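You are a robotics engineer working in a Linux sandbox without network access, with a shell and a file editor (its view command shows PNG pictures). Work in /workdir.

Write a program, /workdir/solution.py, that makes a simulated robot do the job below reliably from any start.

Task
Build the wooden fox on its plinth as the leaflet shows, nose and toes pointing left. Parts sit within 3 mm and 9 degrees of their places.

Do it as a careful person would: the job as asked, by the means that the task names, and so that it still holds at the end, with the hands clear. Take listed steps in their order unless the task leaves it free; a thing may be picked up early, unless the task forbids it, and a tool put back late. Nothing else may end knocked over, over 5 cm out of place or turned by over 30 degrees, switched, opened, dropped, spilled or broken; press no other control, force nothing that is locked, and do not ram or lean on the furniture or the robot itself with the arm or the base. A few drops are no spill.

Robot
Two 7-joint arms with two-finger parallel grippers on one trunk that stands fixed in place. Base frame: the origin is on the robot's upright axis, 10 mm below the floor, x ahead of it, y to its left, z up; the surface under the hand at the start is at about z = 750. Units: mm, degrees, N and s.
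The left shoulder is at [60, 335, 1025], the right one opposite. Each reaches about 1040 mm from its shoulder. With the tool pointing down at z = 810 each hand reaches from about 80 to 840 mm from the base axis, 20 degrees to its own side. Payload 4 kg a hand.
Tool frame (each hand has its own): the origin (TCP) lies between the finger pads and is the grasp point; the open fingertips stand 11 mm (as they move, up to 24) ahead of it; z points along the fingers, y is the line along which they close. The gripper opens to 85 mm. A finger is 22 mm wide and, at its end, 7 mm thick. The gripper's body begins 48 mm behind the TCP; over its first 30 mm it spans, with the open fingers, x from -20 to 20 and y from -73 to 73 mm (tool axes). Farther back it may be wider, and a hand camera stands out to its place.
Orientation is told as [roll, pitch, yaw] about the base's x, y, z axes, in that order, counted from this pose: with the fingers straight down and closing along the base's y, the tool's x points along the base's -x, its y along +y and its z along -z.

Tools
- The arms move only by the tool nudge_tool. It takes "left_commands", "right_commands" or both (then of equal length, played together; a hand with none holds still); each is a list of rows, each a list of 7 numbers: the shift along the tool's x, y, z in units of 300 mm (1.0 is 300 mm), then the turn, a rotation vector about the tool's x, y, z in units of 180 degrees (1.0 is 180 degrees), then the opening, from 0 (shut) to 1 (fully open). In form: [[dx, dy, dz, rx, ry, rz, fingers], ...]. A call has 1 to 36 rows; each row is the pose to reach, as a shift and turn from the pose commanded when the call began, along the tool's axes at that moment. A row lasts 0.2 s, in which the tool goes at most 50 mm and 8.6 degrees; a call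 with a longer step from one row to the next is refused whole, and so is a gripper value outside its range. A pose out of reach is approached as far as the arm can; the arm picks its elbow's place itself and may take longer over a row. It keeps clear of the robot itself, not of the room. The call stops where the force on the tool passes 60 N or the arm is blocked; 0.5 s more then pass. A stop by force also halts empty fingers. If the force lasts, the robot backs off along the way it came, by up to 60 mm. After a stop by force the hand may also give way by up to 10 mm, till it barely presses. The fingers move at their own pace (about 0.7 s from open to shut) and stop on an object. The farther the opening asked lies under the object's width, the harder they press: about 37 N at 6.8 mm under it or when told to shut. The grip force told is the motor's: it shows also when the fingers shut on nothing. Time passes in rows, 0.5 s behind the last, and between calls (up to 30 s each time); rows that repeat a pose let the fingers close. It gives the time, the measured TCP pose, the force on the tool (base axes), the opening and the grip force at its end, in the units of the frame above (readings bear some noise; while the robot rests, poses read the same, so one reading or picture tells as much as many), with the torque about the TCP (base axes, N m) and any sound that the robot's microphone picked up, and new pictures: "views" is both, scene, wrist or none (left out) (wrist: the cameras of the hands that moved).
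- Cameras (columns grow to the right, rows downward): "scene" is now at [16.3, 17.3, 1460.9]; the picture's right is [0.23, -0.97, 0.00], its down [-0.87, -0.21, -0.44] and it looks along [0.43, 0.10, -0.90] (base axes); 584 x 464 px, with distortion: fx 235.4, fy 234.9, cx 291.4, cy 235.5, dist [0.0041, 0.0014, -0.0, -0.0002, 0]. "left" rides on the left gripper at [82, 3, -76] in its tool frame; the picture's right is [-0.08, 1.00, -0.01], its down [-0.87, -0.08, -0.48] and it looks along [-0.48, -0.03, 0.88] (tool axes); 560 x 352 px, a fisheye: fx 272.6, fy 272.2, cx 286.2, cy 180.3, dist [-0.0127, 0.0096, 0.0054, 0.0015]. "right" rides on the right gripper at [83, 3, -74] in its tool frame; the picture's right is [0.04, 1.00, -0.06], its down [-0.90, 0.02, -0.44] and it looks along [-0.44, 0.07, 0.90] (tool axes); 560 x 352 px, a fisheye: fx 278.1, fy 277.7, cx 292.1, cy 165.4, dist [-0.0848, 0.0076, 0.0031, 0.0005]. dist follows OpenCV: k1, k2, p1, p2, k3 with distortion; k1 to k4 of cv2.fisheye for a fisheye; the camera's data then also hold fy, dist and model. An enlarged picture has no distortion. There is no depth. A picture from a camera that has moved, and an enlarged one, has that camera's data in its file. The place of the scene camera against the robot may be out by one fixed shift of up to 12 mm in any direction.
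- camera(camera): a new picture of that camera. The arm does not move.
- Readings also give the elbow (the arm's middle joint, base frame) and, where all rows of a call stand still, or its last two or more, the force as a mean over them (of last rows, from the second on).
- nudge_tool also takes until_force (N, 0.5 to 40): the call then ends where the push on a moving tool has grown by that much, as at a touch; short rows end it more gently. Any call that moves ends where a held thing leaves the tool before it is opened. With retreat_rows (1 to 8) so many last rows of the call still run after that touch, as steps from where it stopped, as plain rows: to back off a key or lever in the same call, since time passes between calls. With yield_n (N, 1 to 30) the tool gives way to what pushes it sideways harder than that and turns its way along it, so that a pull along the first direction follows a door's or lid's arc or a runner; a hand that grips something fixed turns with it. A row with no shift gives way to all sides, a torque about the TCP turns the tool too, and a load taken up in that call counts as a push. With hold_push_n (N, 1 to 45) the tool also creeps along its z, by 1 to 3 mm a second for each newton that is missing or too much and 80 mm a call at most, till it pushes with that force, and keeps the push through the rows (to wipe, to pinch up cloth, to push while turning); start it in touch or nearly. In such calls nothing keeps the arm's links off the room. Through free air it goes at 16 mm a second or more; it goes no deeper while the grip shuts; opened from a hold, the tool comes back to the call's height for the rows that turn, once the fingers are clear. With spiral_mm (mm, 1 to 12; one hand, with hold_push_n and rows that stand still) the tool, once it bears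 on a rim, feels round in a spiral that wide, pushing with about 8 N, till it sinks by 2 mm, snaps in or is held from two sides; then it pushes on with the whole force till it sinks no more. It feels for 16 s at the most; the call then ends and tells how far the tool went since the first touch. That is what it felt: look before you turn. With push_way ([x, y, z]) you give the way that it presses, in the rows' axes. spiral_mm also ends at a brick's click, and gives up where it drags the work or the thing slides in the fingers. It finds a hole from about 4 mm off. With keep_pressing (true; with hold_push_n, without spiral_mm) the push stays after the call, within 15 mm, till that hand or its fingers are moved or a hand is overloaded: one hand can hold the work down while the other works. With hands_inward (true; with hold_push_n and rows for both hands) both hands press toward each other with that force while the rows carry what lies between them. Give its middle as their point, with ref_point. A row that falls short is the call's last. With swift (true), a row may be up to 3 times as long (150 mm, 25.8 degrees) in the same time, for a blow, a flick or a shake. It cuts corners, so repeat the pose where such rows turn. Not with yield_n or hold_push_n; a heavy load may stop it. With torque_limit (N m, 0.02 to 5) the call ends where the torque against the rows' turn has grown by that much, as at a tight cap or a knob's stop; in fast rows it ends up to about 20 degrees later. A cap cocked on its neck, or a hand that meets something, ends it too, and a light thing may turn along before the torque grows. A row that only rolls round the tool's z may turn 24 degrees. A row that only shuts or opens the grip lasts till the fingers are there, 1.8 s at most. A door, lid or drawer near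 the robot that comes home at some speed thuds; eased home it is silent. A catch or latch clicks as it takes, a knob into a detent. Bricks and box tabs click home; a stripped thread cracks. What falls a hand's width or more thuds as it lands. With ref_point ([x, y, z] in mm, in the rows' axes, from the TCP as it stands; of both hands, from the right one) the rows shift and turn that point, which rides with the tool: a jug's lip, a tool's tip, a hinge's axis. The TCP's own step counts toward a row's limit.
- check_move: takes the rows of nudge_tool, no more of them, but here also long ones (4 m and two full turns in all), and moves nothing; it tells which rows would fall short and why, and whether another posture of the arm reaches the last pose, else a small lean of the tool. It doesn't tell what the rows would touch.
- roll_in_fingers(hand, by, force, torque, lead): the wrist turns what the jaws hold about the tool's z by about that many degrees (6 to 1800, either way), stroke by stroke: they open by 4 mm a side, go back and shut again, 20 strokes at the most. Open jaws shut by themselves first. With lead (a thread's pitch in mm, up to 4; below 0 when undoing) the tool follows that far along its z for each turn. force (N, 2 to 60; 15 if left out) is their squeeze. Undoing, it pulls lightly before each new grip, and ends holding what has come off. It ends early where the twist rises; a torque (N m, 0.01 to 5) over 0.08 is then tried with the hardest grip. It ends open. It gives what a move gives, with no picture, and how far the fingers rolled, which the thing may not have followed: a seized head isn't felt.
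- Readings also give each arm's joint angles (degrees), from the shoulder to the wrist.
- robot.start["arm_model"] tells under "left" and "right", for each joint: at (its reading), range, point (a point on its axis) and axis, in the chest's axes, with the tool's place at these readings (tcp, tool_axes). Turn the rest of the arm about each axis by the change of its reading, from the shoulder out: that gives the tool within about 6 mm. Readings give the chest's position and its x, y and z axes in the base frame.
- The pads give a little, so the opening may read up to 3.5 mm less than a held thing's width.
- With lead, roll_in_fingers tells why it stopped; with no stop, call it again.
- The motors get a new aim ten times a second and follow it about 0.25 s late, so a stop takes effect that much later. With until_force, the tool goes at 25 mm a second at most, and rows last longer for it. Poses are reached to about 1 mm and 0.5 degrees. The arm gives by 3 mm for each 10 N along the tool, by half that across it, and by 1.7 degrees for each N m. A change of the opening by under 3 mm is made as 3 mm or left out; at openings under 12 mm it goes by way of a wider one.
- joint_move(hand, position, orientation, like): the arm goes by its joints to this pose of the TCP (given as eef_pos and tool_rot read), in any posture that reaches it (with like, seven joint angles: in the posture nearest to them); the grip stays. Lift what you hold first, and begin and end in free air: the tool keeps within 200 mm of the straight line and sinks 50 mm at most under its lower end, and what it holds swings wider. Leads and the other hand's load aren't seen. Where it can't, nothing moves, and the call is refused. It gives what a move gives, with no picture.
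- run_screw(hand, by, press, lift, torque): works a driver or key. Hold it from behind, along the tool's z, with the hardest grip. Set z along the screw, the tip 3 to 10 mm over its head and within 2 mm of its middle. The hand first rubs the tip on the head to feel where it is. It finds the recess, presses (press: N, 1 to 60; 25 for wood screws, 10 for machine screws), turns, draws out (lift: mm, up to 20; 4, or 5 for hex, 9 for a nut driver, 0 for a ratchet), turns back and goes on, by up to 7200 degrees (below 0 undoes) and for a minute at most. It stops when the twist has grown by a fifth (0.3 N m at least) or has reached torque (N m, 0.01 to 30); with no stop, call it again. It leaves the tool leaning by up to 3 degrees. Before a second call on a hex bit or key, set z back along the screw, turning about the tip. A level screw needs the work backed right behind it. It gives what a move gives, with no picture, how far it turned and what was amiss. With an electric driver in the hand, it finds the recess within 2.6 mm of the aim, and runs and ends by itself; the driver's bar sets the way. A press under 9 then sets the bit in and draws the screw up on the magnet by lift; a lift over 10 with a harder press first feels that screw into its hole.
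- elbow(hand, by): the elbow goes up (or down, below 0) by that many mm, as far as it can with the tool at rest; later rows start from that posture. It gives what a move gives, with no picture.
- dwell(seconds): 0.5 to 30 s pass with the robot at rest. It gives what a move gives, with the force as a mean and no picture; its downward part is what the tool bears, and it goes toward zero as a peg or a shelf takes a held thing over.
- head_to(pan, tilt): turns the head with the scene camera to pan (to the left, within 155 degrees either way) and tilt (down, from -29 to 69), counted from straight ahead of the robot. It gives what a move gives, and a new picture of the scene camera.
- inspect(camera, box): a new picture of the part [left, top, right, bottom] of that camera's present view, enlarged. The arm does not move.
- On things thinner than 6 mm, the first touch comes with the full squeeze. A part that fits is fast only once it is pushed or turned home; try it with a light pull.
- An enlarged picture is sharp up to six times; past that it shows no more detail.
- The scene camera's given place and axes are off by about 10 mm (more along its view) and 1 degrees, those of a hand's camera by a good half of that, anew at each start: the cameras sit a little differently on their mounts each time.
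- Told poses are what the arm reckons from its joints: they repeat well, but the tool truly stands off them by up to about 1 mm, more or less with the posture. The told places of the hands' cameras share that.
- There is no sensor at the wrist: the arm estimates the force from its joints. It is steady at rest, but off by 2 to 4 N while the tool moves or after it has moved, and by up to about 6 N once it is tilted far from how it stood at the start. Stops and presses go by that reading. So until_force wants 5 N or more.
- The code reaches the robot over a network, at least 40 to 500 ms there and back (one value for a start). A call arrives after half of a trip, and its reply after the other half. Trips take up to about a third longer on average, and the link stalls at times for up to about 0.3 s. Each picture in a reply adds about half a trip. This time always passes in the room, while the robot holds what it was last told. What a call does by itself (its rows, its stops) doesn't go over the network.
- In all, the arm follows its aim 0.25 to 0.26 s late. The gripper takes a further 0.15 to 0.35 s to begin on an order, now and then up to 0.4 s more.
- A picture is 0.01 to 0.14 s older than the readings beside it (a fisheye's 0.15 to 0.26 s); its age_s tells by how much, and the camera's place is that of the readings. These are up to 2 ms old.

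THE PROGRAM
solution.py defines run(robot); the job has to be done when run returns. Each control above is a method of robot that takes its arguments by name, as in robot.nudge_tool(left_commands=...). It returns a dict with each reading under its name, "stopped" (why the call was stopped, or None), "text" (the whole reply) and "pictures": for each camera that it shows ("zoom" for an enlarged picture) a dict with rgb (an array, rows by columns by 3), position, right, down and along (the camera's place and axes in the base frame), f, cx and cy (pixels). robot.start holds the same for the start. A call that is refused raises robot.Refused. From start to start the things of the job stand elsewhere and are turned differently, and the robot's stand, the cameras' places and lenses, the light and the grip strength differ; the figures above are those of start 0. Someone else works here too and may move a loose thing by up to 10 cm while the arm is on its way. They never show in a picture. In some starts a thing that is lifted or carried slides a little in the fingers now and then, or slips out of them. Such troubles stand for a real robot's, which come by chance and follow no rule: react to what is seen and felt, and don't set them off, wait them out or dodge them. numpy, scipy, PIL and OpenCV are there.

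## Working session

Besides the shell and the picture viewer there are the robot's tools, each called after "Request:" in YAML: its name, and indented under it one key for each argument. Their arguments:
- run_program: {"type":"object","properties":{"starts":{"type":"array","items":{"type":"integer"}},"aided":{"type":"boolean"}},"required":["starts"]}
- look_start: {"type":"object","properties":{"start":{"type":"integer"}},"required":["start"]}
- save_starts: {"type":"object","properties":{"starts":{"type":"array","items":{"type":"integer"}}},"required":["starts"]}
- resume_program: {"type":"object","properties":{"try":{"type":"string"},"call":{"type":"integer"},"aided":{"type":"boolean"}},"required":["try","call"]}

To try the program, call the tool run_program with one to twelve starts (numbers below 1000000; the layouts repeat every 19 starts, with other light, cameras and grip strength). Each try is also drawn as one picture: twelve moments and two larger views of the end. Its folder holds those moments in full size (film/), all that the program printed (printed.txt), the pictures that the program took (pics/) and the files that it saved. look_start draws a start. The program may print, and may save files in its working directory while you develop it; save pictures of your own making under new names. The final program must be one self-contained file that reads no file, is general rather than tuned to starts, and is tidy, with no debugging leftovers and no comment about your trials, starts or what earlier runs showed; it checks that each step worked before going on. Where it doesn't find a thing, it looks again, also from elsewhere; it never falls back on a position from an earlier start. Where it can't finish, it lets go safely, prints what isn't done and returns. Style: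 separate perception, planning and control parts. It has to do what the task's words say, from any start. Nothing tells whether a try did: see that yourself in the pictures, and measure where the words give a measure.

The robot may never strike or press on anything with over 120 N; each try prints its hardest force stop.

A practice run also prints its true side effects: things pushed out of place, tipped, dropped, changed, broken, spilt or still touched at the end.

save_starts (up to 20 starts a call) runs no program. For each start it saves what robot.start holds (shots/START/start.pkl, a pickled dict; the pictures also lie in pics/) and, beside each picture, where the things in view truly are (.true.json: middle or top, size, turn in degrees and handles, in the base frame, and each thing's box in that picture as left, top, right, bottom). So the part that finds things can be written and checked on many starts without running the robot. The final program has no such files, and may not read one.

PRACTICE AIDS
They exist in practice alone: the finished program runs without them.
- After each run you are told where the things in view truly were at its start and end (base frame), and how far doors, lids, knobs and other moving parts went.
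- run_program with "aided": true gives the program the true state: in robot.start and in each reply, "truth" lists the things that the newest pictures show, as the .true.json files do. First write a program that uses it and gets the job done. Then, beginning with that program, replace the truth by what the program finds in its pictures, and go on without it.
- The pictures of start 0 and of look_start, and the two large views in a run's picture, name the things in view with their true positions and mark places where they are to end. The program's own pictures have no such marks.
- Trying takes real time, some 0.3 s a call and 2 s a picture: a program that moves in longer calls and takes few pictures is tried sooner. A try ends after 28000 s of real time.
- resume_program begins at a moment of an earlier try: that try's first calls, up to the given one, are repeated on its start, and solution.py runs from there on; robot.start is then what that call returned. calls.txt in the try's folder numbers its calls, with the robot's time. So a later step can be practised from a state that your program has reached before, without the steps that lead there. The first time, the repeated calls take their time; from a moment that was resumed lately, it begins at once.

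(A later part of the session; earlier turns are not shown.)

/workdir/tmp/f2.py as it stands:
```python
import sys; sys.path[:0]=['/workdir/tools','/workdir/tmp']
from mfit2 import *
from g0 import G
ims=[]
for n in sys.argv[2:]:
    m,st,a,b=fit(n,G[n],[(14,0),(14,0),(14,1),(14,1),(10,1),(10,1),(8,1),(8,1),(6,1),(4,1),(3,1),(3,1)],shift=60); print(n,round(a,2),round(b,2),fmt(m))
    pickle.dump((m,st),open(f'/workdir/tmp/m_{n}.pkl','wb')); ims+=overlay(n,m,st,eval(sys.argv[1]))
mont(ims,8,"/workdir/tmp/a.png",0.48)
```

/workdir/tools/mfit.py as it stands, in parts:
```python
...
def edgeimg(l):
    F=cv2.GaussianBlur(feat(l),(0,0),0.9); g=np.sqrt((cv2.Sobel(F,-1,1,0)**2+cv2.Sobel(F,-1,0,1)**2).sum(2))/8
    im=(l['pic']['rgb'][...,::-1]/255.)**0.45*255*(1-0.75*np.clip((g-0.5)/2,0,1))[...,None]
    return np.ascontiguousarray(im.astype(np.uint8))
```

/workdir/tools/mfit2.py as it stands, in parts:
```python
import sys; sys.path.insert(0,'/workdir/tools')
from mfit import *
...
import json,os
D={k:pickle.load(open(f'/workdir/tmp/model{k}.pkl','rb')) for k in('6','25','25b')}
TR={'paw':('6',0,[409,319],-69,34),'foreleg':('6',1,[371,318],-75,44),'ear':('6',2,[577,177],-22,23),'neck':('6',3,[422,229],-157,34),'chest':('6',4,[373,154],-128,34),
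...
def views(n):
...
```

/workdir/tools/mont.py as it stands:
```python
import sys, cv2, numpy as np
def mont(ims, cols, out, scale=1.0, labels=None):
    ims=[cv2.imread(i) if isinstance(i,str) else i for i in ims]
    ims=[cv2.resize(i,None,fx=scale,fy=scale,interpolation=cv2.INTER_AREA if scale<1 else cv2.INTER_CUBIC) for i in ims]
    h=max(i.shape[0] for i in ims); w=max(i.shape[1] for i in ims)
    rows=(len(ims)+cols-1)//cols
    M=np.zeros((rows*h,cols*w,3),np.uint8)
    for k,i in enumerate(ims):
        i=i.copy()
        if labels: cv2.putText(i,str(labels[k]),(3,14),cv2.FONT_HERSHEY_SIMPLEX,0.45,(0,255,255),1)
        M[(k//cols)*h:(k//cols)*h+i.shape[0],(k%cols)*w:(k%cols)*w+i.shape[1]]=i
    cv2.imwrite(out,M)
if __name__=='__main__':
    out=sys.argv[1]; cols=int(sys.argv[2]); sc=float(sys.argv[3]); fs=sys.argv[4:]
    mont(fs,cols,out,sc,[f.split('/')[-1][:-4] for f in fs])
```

View /workdir/start0/pics/000_scene.png

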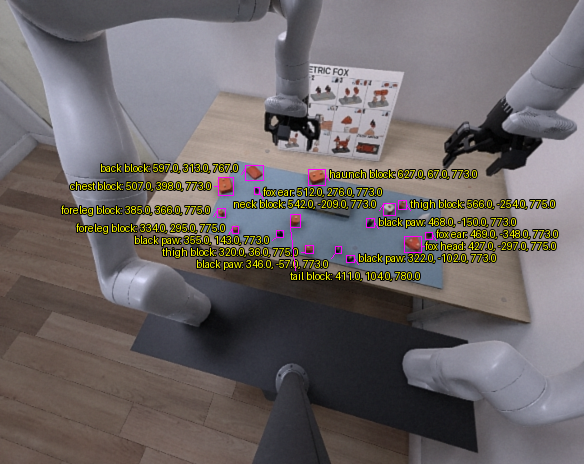

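```bash
cd /workdir; cat > tmp/v1.py <<'E'
import sys; sys.path[:0]=['/workdir/tools','/workdir/tmp']
from mfit2 import *
n=sys.argv[1]; js=eval(sys.argv[2])
ims=[edgeimg(v['l'])[30:-30,30:-30][::-1,::-1].copy() for v in views(n) if v['j'] in js]
mont(ims,4,'/workdir/tmp/a.png',0.8,js)
E
python3 tmp/v1.py back "[2,3,4,5,15,16,17,18,19,21,23,24]"
```

```text
(no output)
```

View /workdir/tmp/a.png

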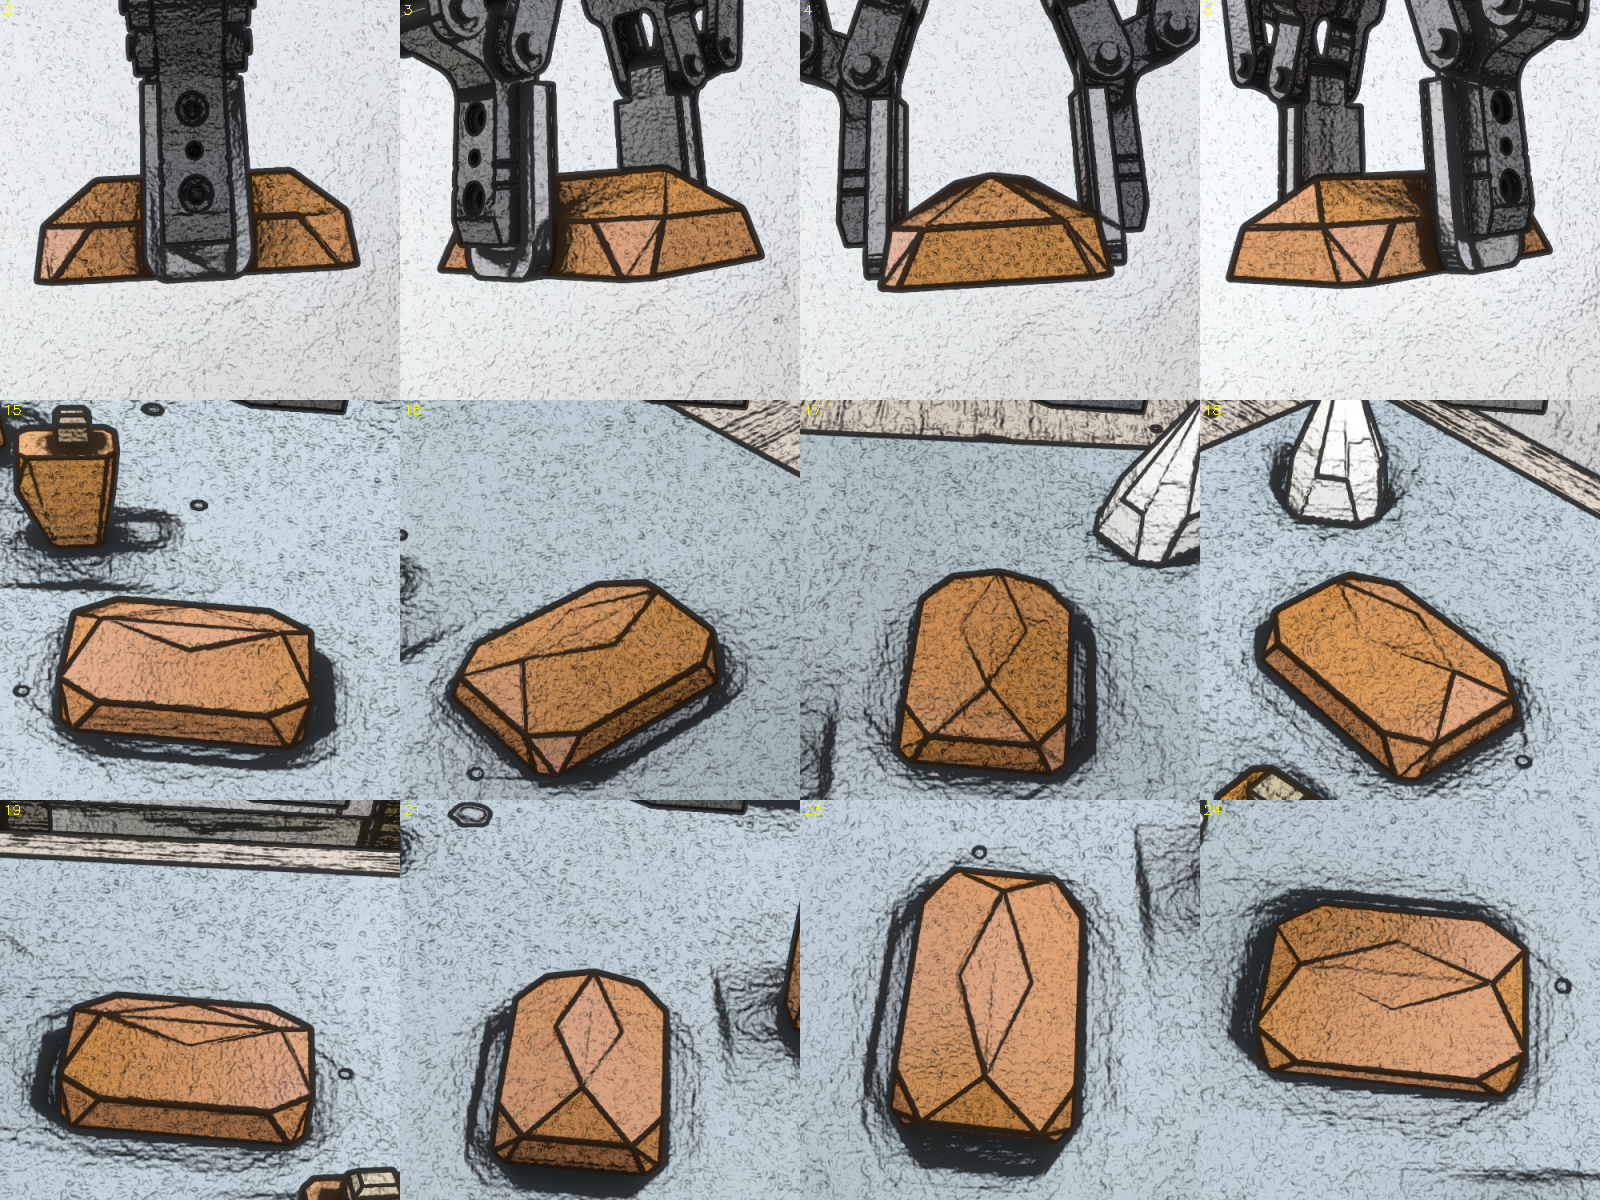

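```bash
cd /workdir; python3 tmp/v1.py tip "[2,3,4,5,15,16,17,18,19,21,23,24]"; cp tmp/a.png tmp/b.png;  python3 tmp/v1.py thigh "[2,3,4,5,8,10,15,16,17,18,19,21]"
```

```text
(no output)
```

View /workdir/tmp/b.png

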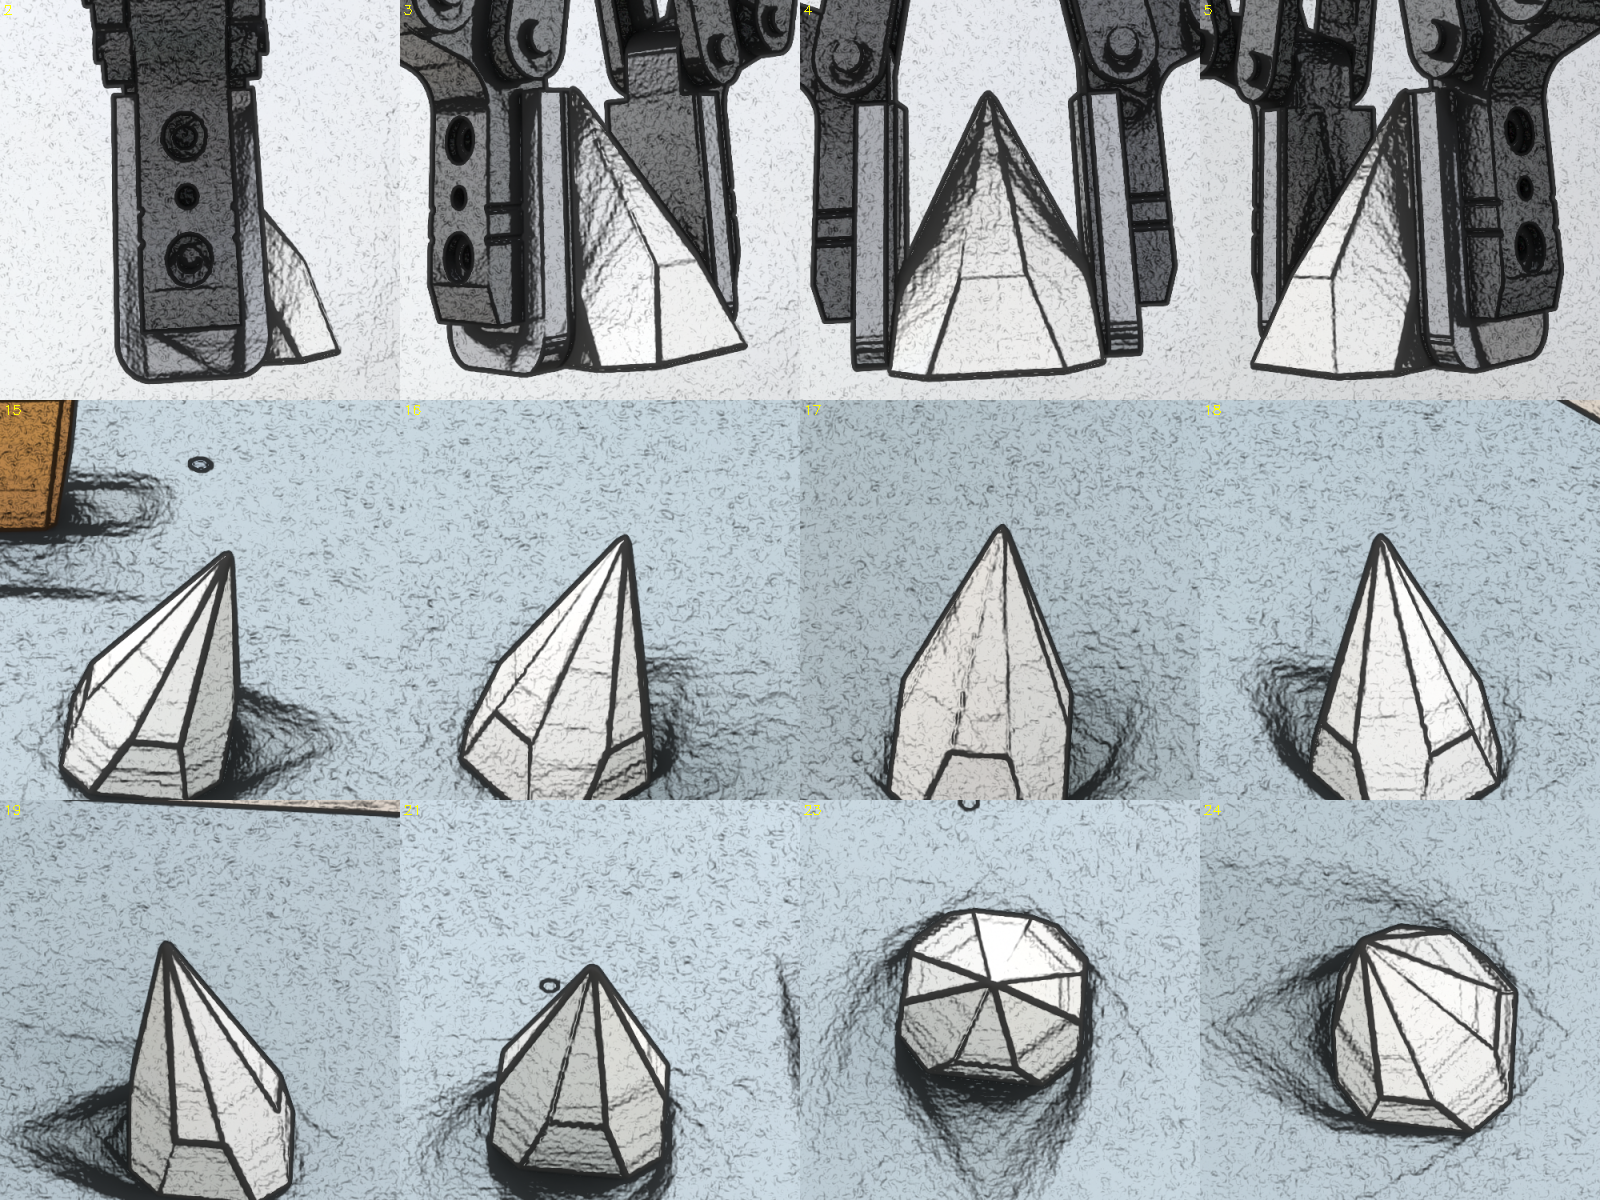

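View /workdir/tmp/a.png

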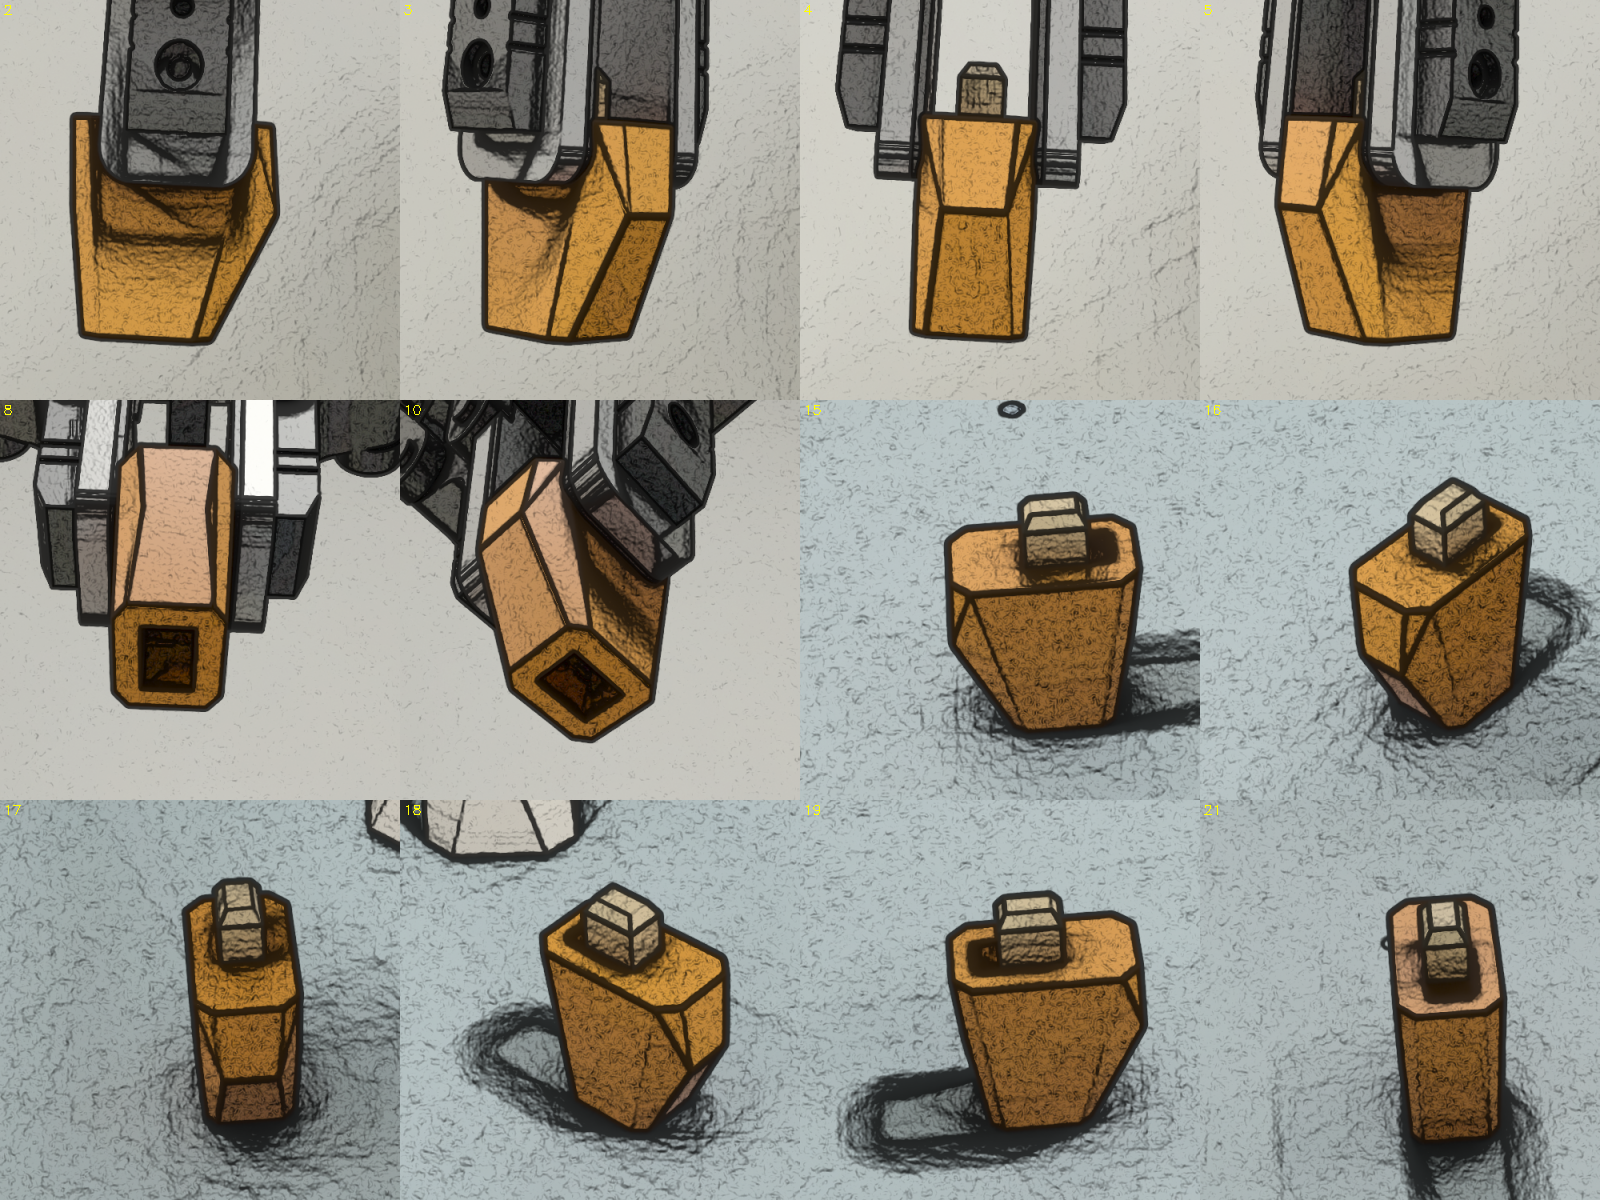

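```bash
cd /workdir; cat > tmp/g0.py <<'E'
T=dict(T=[[5.,3.5,6,8,1.4]]); S=dict(S=[[5.2,3.7]])
G={
'paw':dict(r=[[0,-13.2,12.8,8,3],[24,-3.2,12.8,8,2]],p=[[-13.2,4.1,7],[-10.1,8,6.7]],t=[[4.8]],s=[[4.8]],**T,**S),
'foreleg':dict(r=[[0,-8.5,8.5,8,2],[28,-11,11,8.5,2]],b=[[-11,11,4.5,16.5]],t=[[0]],s=[[0]],**T,**S),
'ear':dict(r=[[0,-8,8,8.5,1.7],[11,-8,8,8.5,1.7,4]],a=[[0,32]],s=[[0]],**S),
'neck':dict(r=[[0,-12.7,18.3,17,5],[24,-17.7,14.3,16,5]],b=[[-6.7,5.3,18,12]],p=[[-18.7,4,12]],t=[[-1.7]],s=[[2.3]],**T,**S),
'chest':dict(r=[[0,-24,34,26,3],[24,-31.5,34.5,24,8]],b=[[-21.5,20.5,27,13]],p=[[-35.5,8,13]],t=[[-16.5],[17.5]],s=[[-7,18]],**T,**S),
'haunch':dict(r=[[0,-29.5,21.5,26,3],[24,-31,30.5,24,8]],b=[[-21,22,27,12.7]],p=[[32.3,10,12.4]],t=[[-13.6],[16.4]],s=[[6.7,18]],**T,**S),
'thigh':dict(r=[[0,-12,5,8,2],[28,-15.5,14.5,8.5,3]],p=[[15.5,5,17]],t=[[-3.5]],s=[[-3.5]],**T,**S),
'tail':dict(r=[[0,-18.8,8.2,12,4],[40,-10.8,19.2,16,6]],b=[[-4.8,6.2,17,22]],p=[[17.2,5,22]],t=[[4.2]],s=[[-5.8]],**T,**S),
'head':dict(r=[[0,-0.7,30.3,16,6],[28,3.4,27.4,22,3]],b=[[8.4,25.4,26,9],[8.4,25.4,26,19]],p=[[-30.4,1.9,5.3],[-30,1,11]],a=[[34.3,15]],t=[[15.4,13]],s=[[16.3]],**T,**S),
'back':dict(r=[[0,-34,34,23,4]],b=[[-33,33,14,11],[-25,25,21,9]],p=[[0,9,18]],a=[[-24,19],[24,19]],s=[[-18],[18]],**S),
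'tip':dict(r=[[0,-14.5,15.5,16,6]],b=[[-1.5,6.5,15,12]],p=[[-9,5,14],[16.5,5,11]],a=[[13.5,40]],s=[[0.5]],**S),
}
E
time python3 tmp/f2.py "[4,8,15,16,17,19,23,24]" thigh back tip ear chest
```

```text
thigh 0.6 0.31 {'r':[[0.0,-11.88,6.83,8.02,2.36],[27.39,-16.16,13.8,8.47,3.09]],'p':[[14.29,5.23,16.29]],'t':[[-3.21]],'s':[[-2.45]],'T':[[5.3,3.56,6.19,8.2,1.42]],'S':[[5.35,3.71]]}
back 0.47 0.22 {'r':[[0.0,-33.85,33.86,22.77,3.99]],'b':[[-33.92,33.91,13.9,9.87],[-22.03,22.12,21.91,9.8]],'p':[[-0.24,8.95,17.99]],'a':[[-23.96,19.0],[24.17,18.96]],'s':[[-17.96],[18.02]],'S':[[5.22,3.68]]}
tip 0.56 0.21 {'r':[[0.0,-14.55,15.17,15.85,5.94]],'b':[[-1.53,7.14,15.01,11.62]],'p':[[-10.79,5.24,11.52],[16.18,5.2,11.47]],'a':[[12.29,39.07]],'s':[[0.2]],'S':[[5.18,3.7]]}
ear 0.47 0.19 {'r':[[0.0,-8.06,7.99,8.48,1.73],[10.92,-8.03,7.98,8.47,1.71,3.93]],'a':[[-0.04,31.81]],'s':[[-0.07]],'S':[[5.18,3.67]]}
chest 0.41 0.18 {'r':[[0.0,-23.67,33.81,26.01,3.03],[23.86,-31.46,34.86,23.92,8.2]],'b':[[-21.58,20.51,26.99,13.14]],'p':[[-35.64,7.94,13.0]],'t':[[-16.59],[17.43]],'s':[[-6.79,18.09]],'T':[[5.05,3.55,6.27,8.29,1.42]],'S':[[5.18,3.65]]}
real	0m10.951s
user	0m17.104s
sys	0m0.482s
```

View /workdir/tmp/a.png

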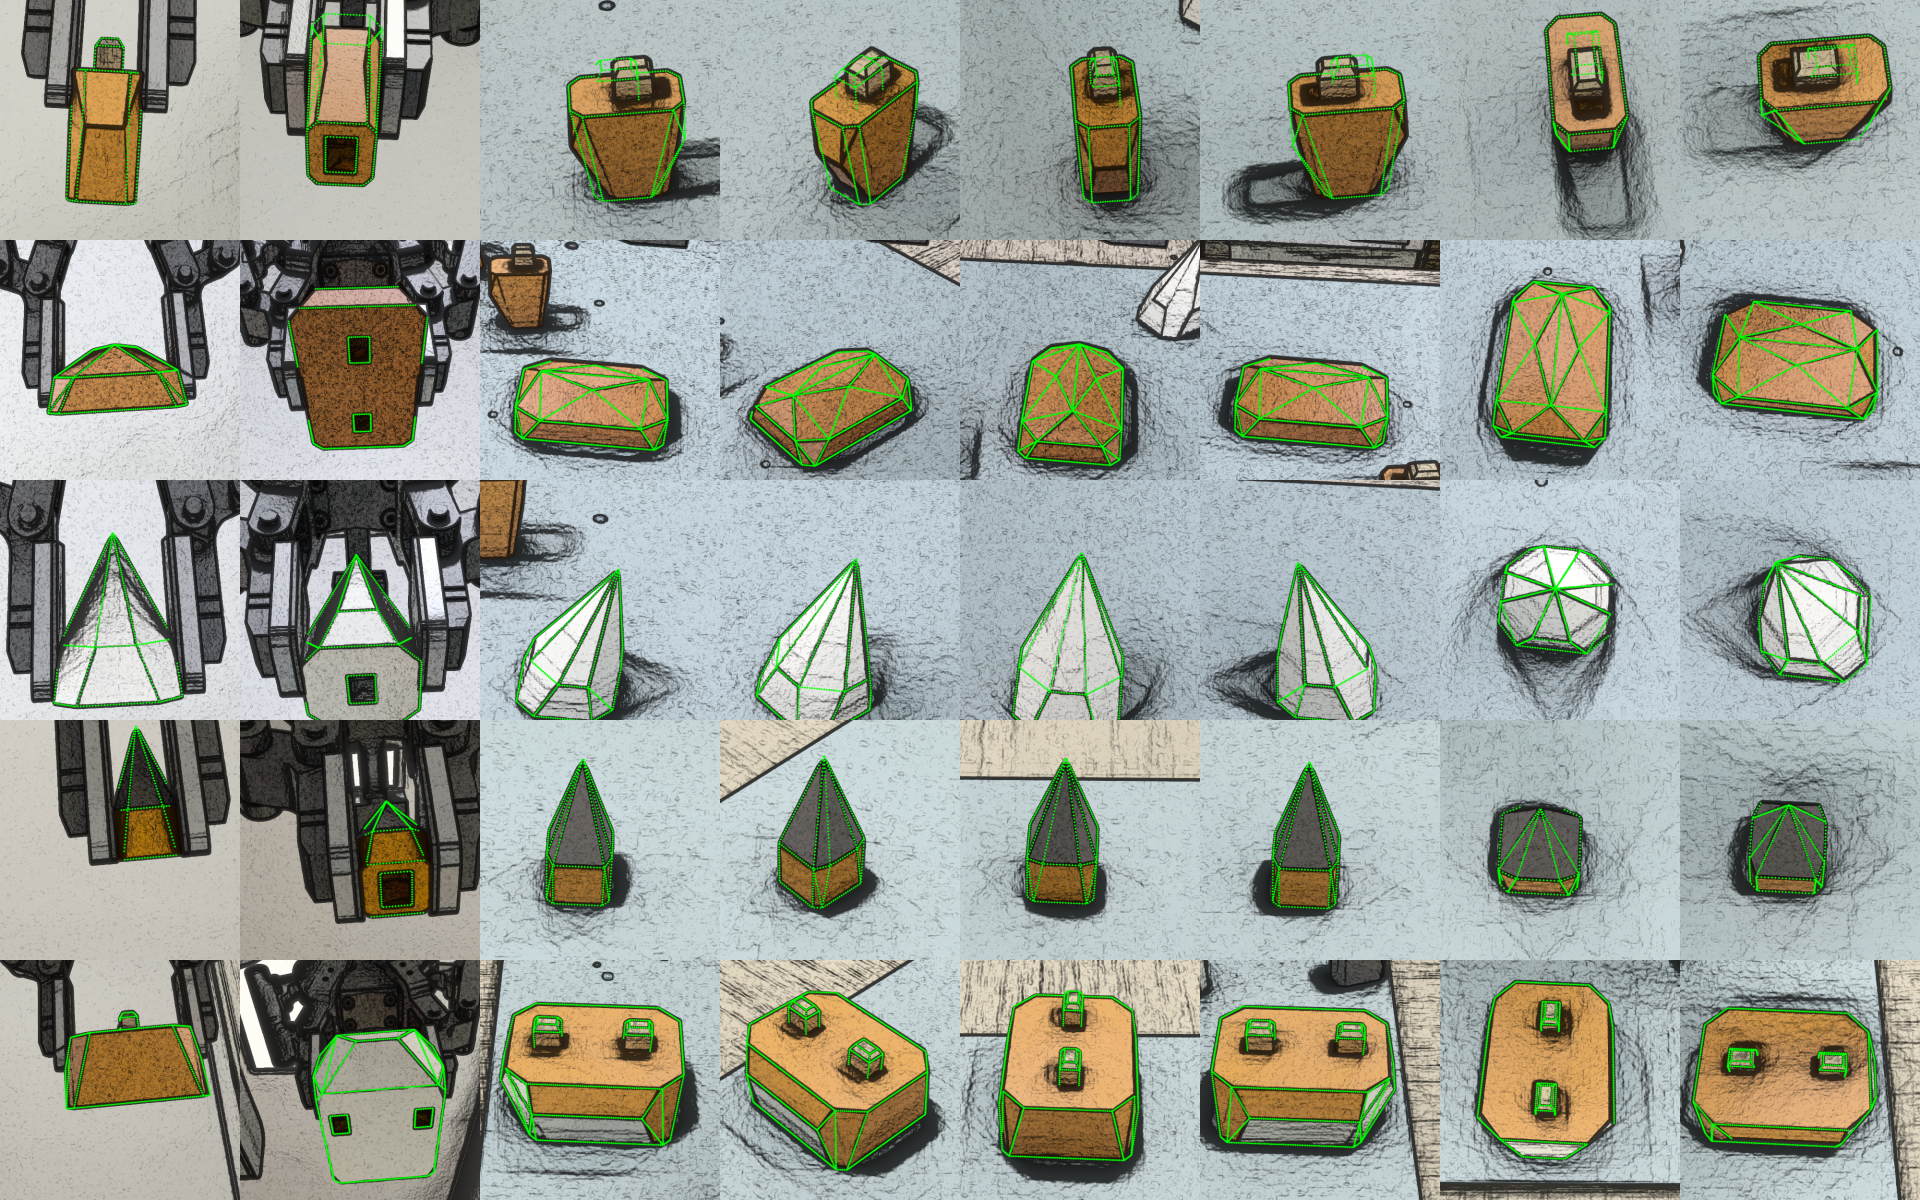

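```bash
cd /workdir; sed -i "s/^'thigh'.*/'thigh':dict(r=[[0,-5,12,8,2],[28,-14.5,15.5,8.5,3]],p=[[-15.5,5,17]],t=[[3.5]],s=[[3.5]],**T,**S),/" tmp/g0.py; python3 tmp/f2.py "[4,8,15,16,17,19,23,24]" thigh paw haunch head; python3 - <<'E'
import json
t=json.load(open('/workdir/shots/6/pics/000_scene.true.json'))['things']
for x in t: print(x['name'],x['centre'],x['size'],x['yaw'])
E
ls runs/003_start1/pics runs/002_start1/pics runs/005_start6/pics | grep png | tr '\n' ' '
```

```text
thigh 0.41 0.15 {'r':[[0.0,-5.9,11.98,8.01,2.16],[27.58,-14.01,15.9,8.48,3.02]],'p':[[-14.86,4.52,15.78]],'t':[[3.01]],'s':[[3.13]],'T':[[5.05,3.55,6.19,8.21,1.42]],'S':[[5.23,3.67]]}
paw 0.45 0.19 {'r':[[0.0,-13.28,12.61,7.96,3.16],[23.88,-3.24,12.56,7.95,2.05]],'p':[[-13.27,4.08,7.08],[-10.25,7.98,6.71]],'t':[[4.62]],'s':[[4.74]],'T':[[5.03,3.54,6.15,8.13,1.44]],'S':[[5.22,3.72]]}
haunch 0.26 0.11 {'r':[[0.0,-29.5,21.48,25.97,3.35],[23.55,-31.08,30.47,24.03,8.03]],'b':[[-21.03,22.35,26.97,12.7]],'p':[[32.33,9.98,12.57]],'t':[[-13.61],[16.45]],'s':[[6.39,18.0]],'T':[[5.05,3.55,6.22,8.26,1.41]],'S':[[5.23,3.75]]}
head 0.35 0.16 {'r':[[0.0,-0.83,30.23,16.07,6.01],[27.83,3.3,27.46,22.07,3.18]],'b':[[8.26,25.21,25.94,8.97],[8.34,25.23,25.91,18.85]],'p':[[-27.38,3.06,4.55],[-32.56,-0.05,9.28]],'a':[[34.25,14.69]],'t':[[15.36,13.03]],'s':[[16.21]],'T':[[5.06,3.55,6.15,8.2,1.39]],'S':[[5.25,3.76]]}
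black paw [409.0, 319.0, 758.0] [26.0, 16.0, 32.0] -69.0
black paw [426.0, 19.0, 758.0] [26.0, 16.0, 32.0] -121.0
black paw [390.0, 21.0, 758.0] [26.0, 16.0, 32.0] 78.0
black paw [416.0, -215.0, 758.0] [26.0, 16.0, 32.0] 98.0
foreleg block [522.0, 147.0, 760.0] [22.0, 17.0, 36.0] 75.0
foreleg block [371.0, 318.0, 760.0] [22.0, 17.0, 36.0] -75.0
thigh block [568.0, -287.0, 760.0] [31.0, 17.0, 36.0] -80.0
thigh block [391.0, -59.0, 760.0] [31.0, 17.0, 36.0] 45.0
chest block [373.0, 154.0, 758.0] [70.0, 54.0, 32.0] -128.0
haunch block [641.0, 196.0, 758.0] [63.0, 54.0, 32.0] 97.0
back block [685.0, -76.0, 751.0] [68.0, 46.0, 19.0] -105.0
neck block [422.0, 229.0, 758.0] [37.0, 36.0, 32.0] -157.0
fox head [689.0, -438.0, 760.0] [65.0, 52.0, 36.0] 71.0
fox ear [577.0, 177.0, 758.0] [16.0, 17.0, 32.0] -22.0
fox ear [680.0, -305.0, 758.0] [16.0, 17.0, 32.0] 163.0
tail block [620.0, -237.0, 766.0] [38.0, 34.0, 48.0] 113.0
000_left.png 000_right.png 000_scene.png 000_left.png 000_right.png 000_scene.png 001_zoom.png 002_zoom.png 003_zoom.png 004_zoom.png 005_zoom.png 006_zoom.png 007_zoom.png 008_zoom.png 009_zoom.png 010_zoom.png 011_zoom.png 012_zoom.png 000_left.png 000_right.png 000_scene.png 006_zoom.png 007_left.png 010_zoom.png 012_zoom.png 014_zoom.png 017_zoom.png 019_zoom.png 021_zoom.png 027_zoom.png 028_left.png 029_right.png 030_scene.png 031_scene.png 032_scene.png 
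```

```bash
cd /workdir; python3 tools/mont.py tmp/b.png 4 0.7 runs/003_start1/pics/0*_zoom.png
```

```text
(no output)
```

View /workdir/tmp/b.png

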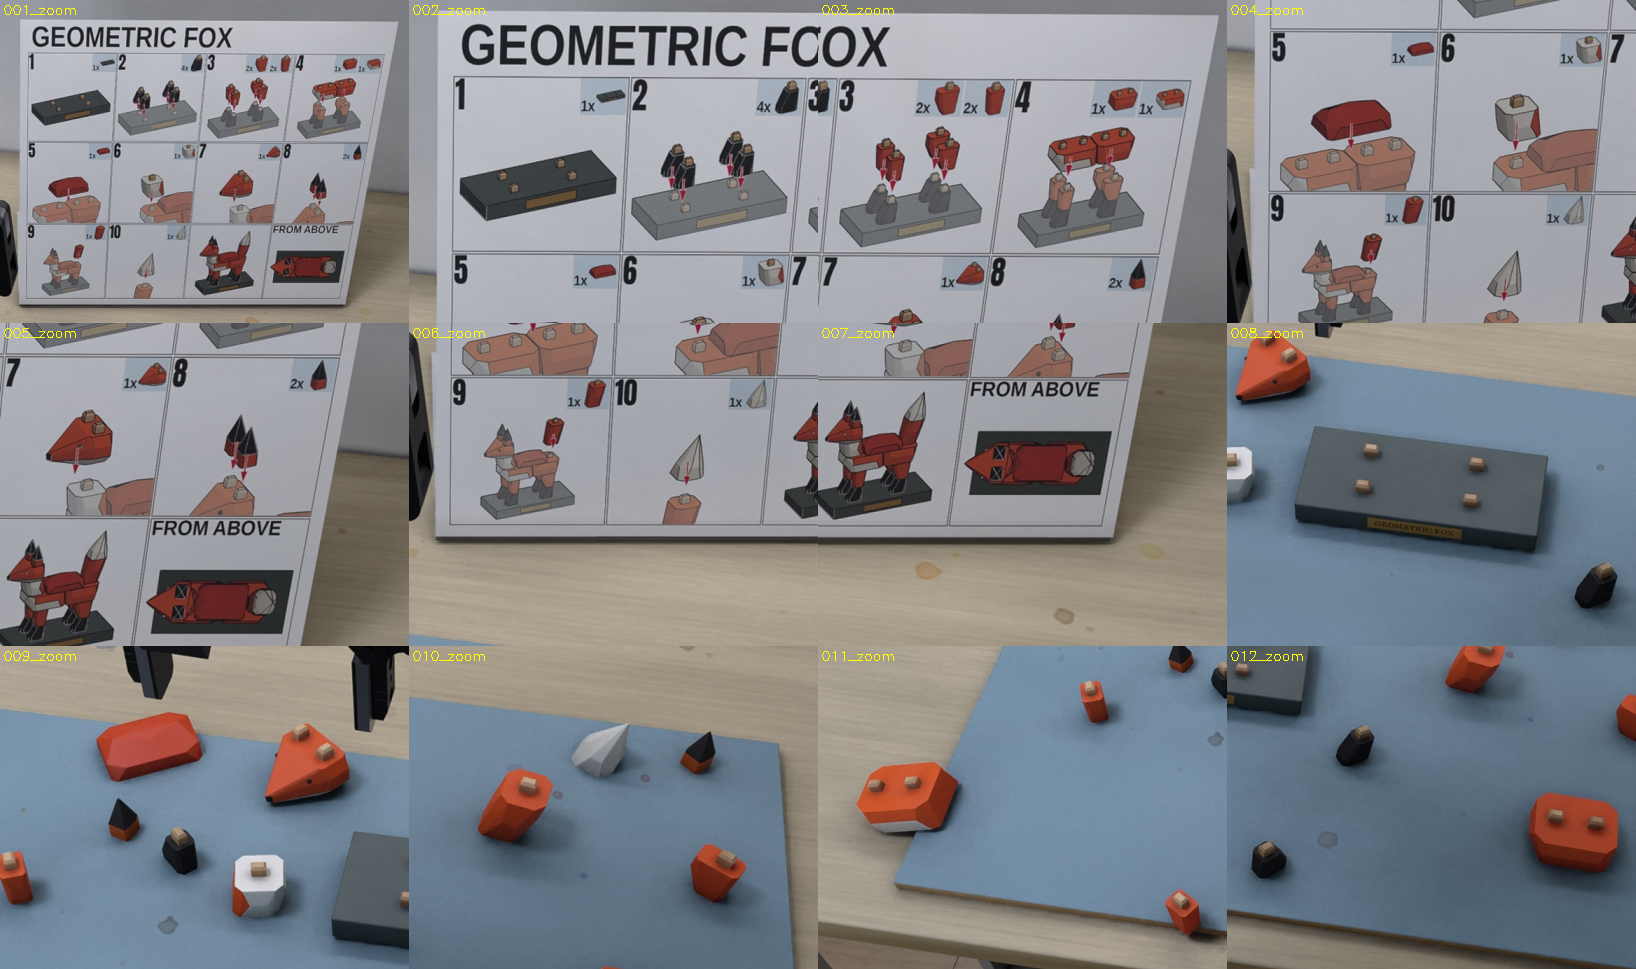

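View /workdir/tmp/a.png

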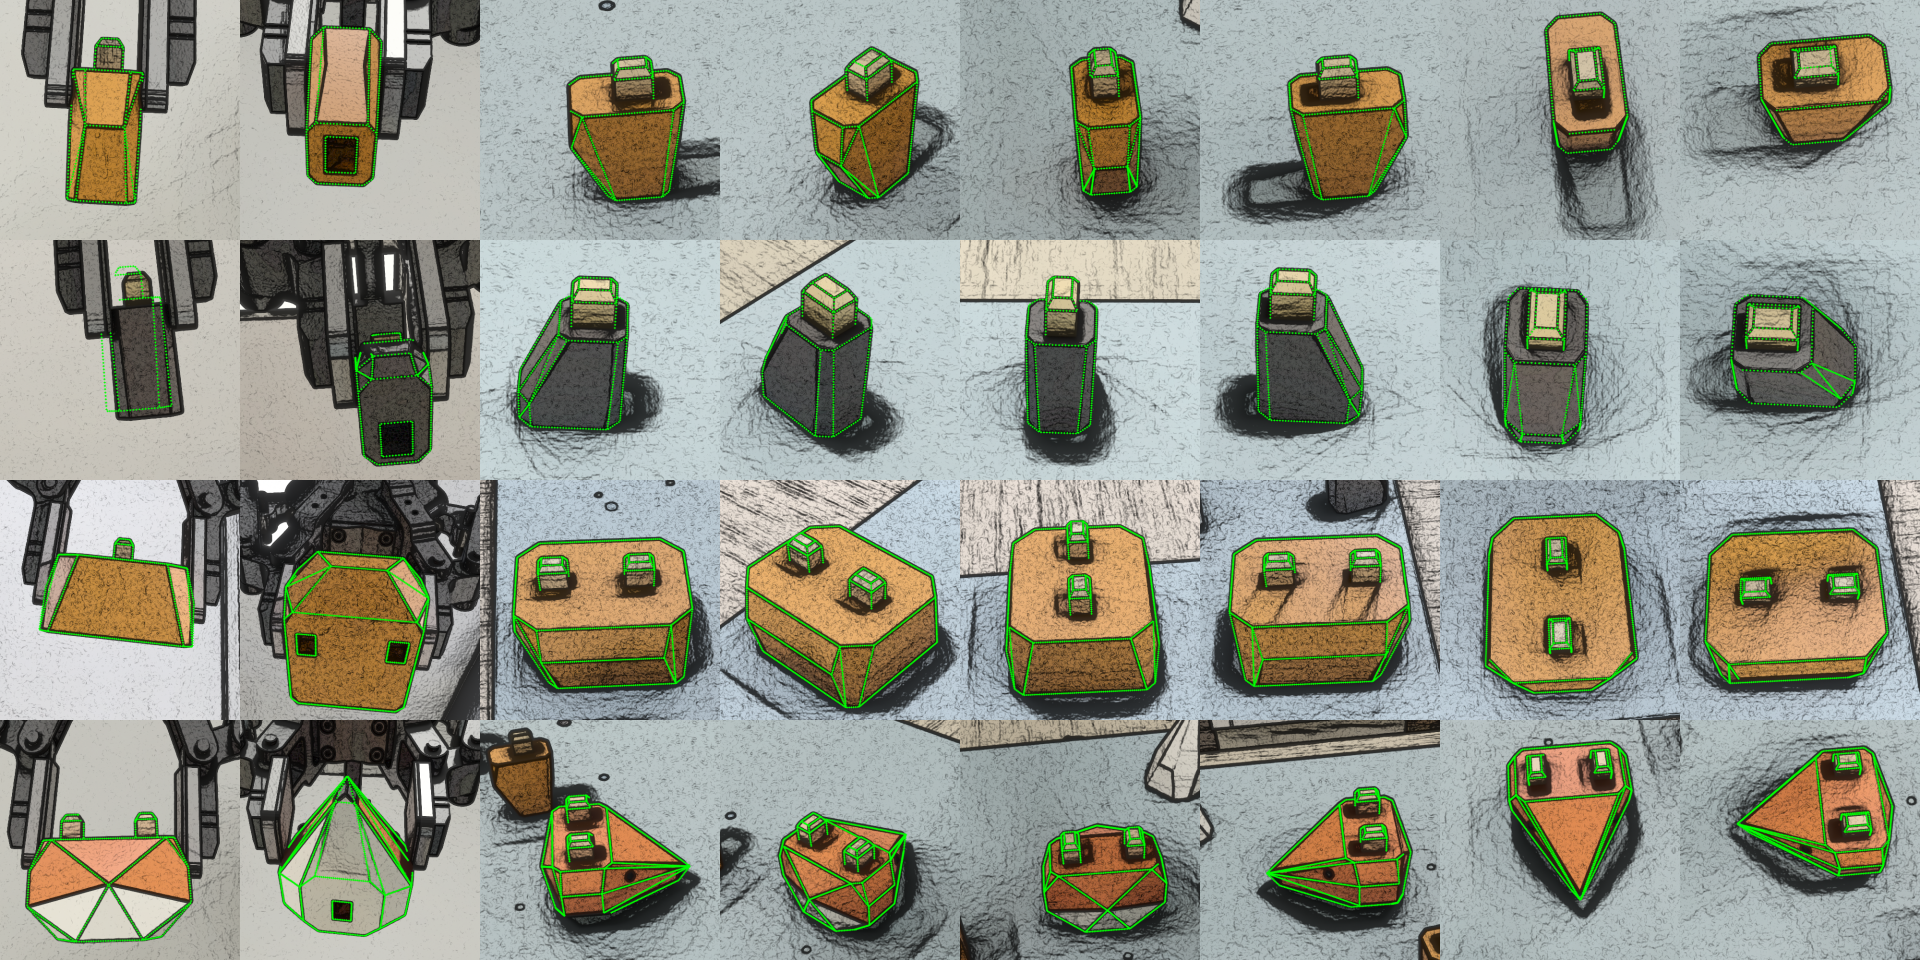

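```bash
cd /workdir; python3 - <<'E'
import cv2,sys; sys.path.insert(0,'tools')
from mont import mont
a=cv2.imread('runs/003_start1/pics/003_zoom.png'); b=cv2.imread('runs/003_start1/pics/007_zoom.png')
mont([a[110:360,20:250],a[110:360,270:500],b[80:300,0:200]],3,'tmp/a.png',2.6)
E
```

```text
(no output)
```

View /workdir/tmp/a.png

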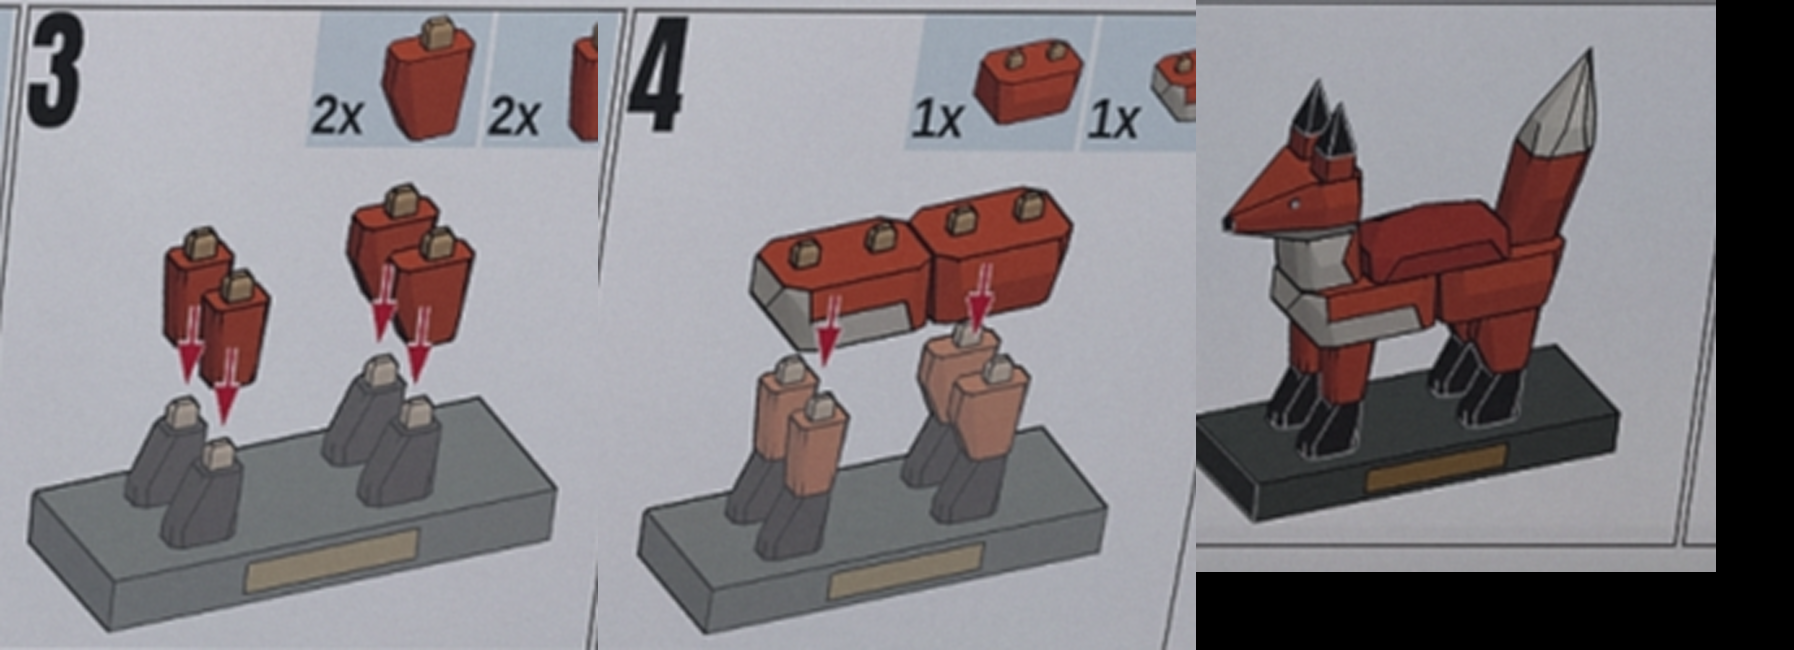

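```bash
cd /workdir
python3 - <<'E'
import pickle,numpy as np
s=pickle.load(open('shots/0/start.pkl','rb'))
print([k for k in s])
for h in('left','right'):
    m=s['arm_model'][h]
    print(h,{k:v for k,v in m.items() if k!='joints'} if isinstance(m,dict) else '')
    for j in m['joints']: print('  ',j)
print({k:v for k,v in s['arm_model'].items() if k not in('left','right')})
print({k:v for k,v in s['pictures']['scene'].items() if k!='rgb'})
for i in range(19):
    s=pickle.load(open(f'shots/{i}/start.pkl','rb')); print(i,s['left_eef_pos'],s['left_tool_rot'][2],s['right_eef_pos'],s['right_tool_rot'][2],s['head pan, tilt'],s['chest position'],round(s['pictures']['scene']['f']),list(s['pictures']))
E
```

```text
['stopped', 'text', 'time', 'left_eef_pos', 'left_tool_rot', 'left_ft_force', 'left_torque', 'left_width', 'left_gripper_force', 'left_joint angles', 'left_elbow', 'right_eef_pos', 'right_tool_rot', 'right_ft_force', 'right_torque', 'right_width', 'right_gripper_force', 'right_joint angles', 'right_elbow', 'chest position', 'chest axes', 'head pan, tilt', 'pictures', 'arm_model']
left {'at': [-0.27, 33.52, -39.47, 75.79, 21.03, 77.97, 141.23], 'range': [[-175.0, 175.0], [-126.0, 126.0], [-175.0, 175.0], [2.0, 145.0], [-175.0, 175.0], [-117.0, 117.0], [-175.0, 175.0]], 'point': [[60.0, 330.0, -128.4], [60.0, 335.4, 0.0], [176.1, 342.3, 175.4], [288.9, 337.9, 353.0], [444.5, 205.2, 311.8], [525.1, 140.2, 289.7], [525.0, 140.1, 122.3]], 'axis': [[0.0, 0.0, -1.0], [-0.0046, 1.0, 0.0], [0.5522, 0.0026, 0.8337], [0.5264, 0.7744, -0.351], [0.7623, -0.6127, -0.2085], [0.6265, 0.7795, 0.0], [-0.0001, 0.0001, -1.0]], 'slides': [False, False, False, False, False, False, False], 'tcp': [524.9, 140.1, -19.8], 'tool_axes': [[-1.0, 0.0003, 0.0001], [0.0003, 1.0, 0.0001], [-0.0001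, 0.0001, -1.0]]}Traceback (most recent call last):
  File "<stdin>", line 7, in <module>
KeyError: 'joints'
```

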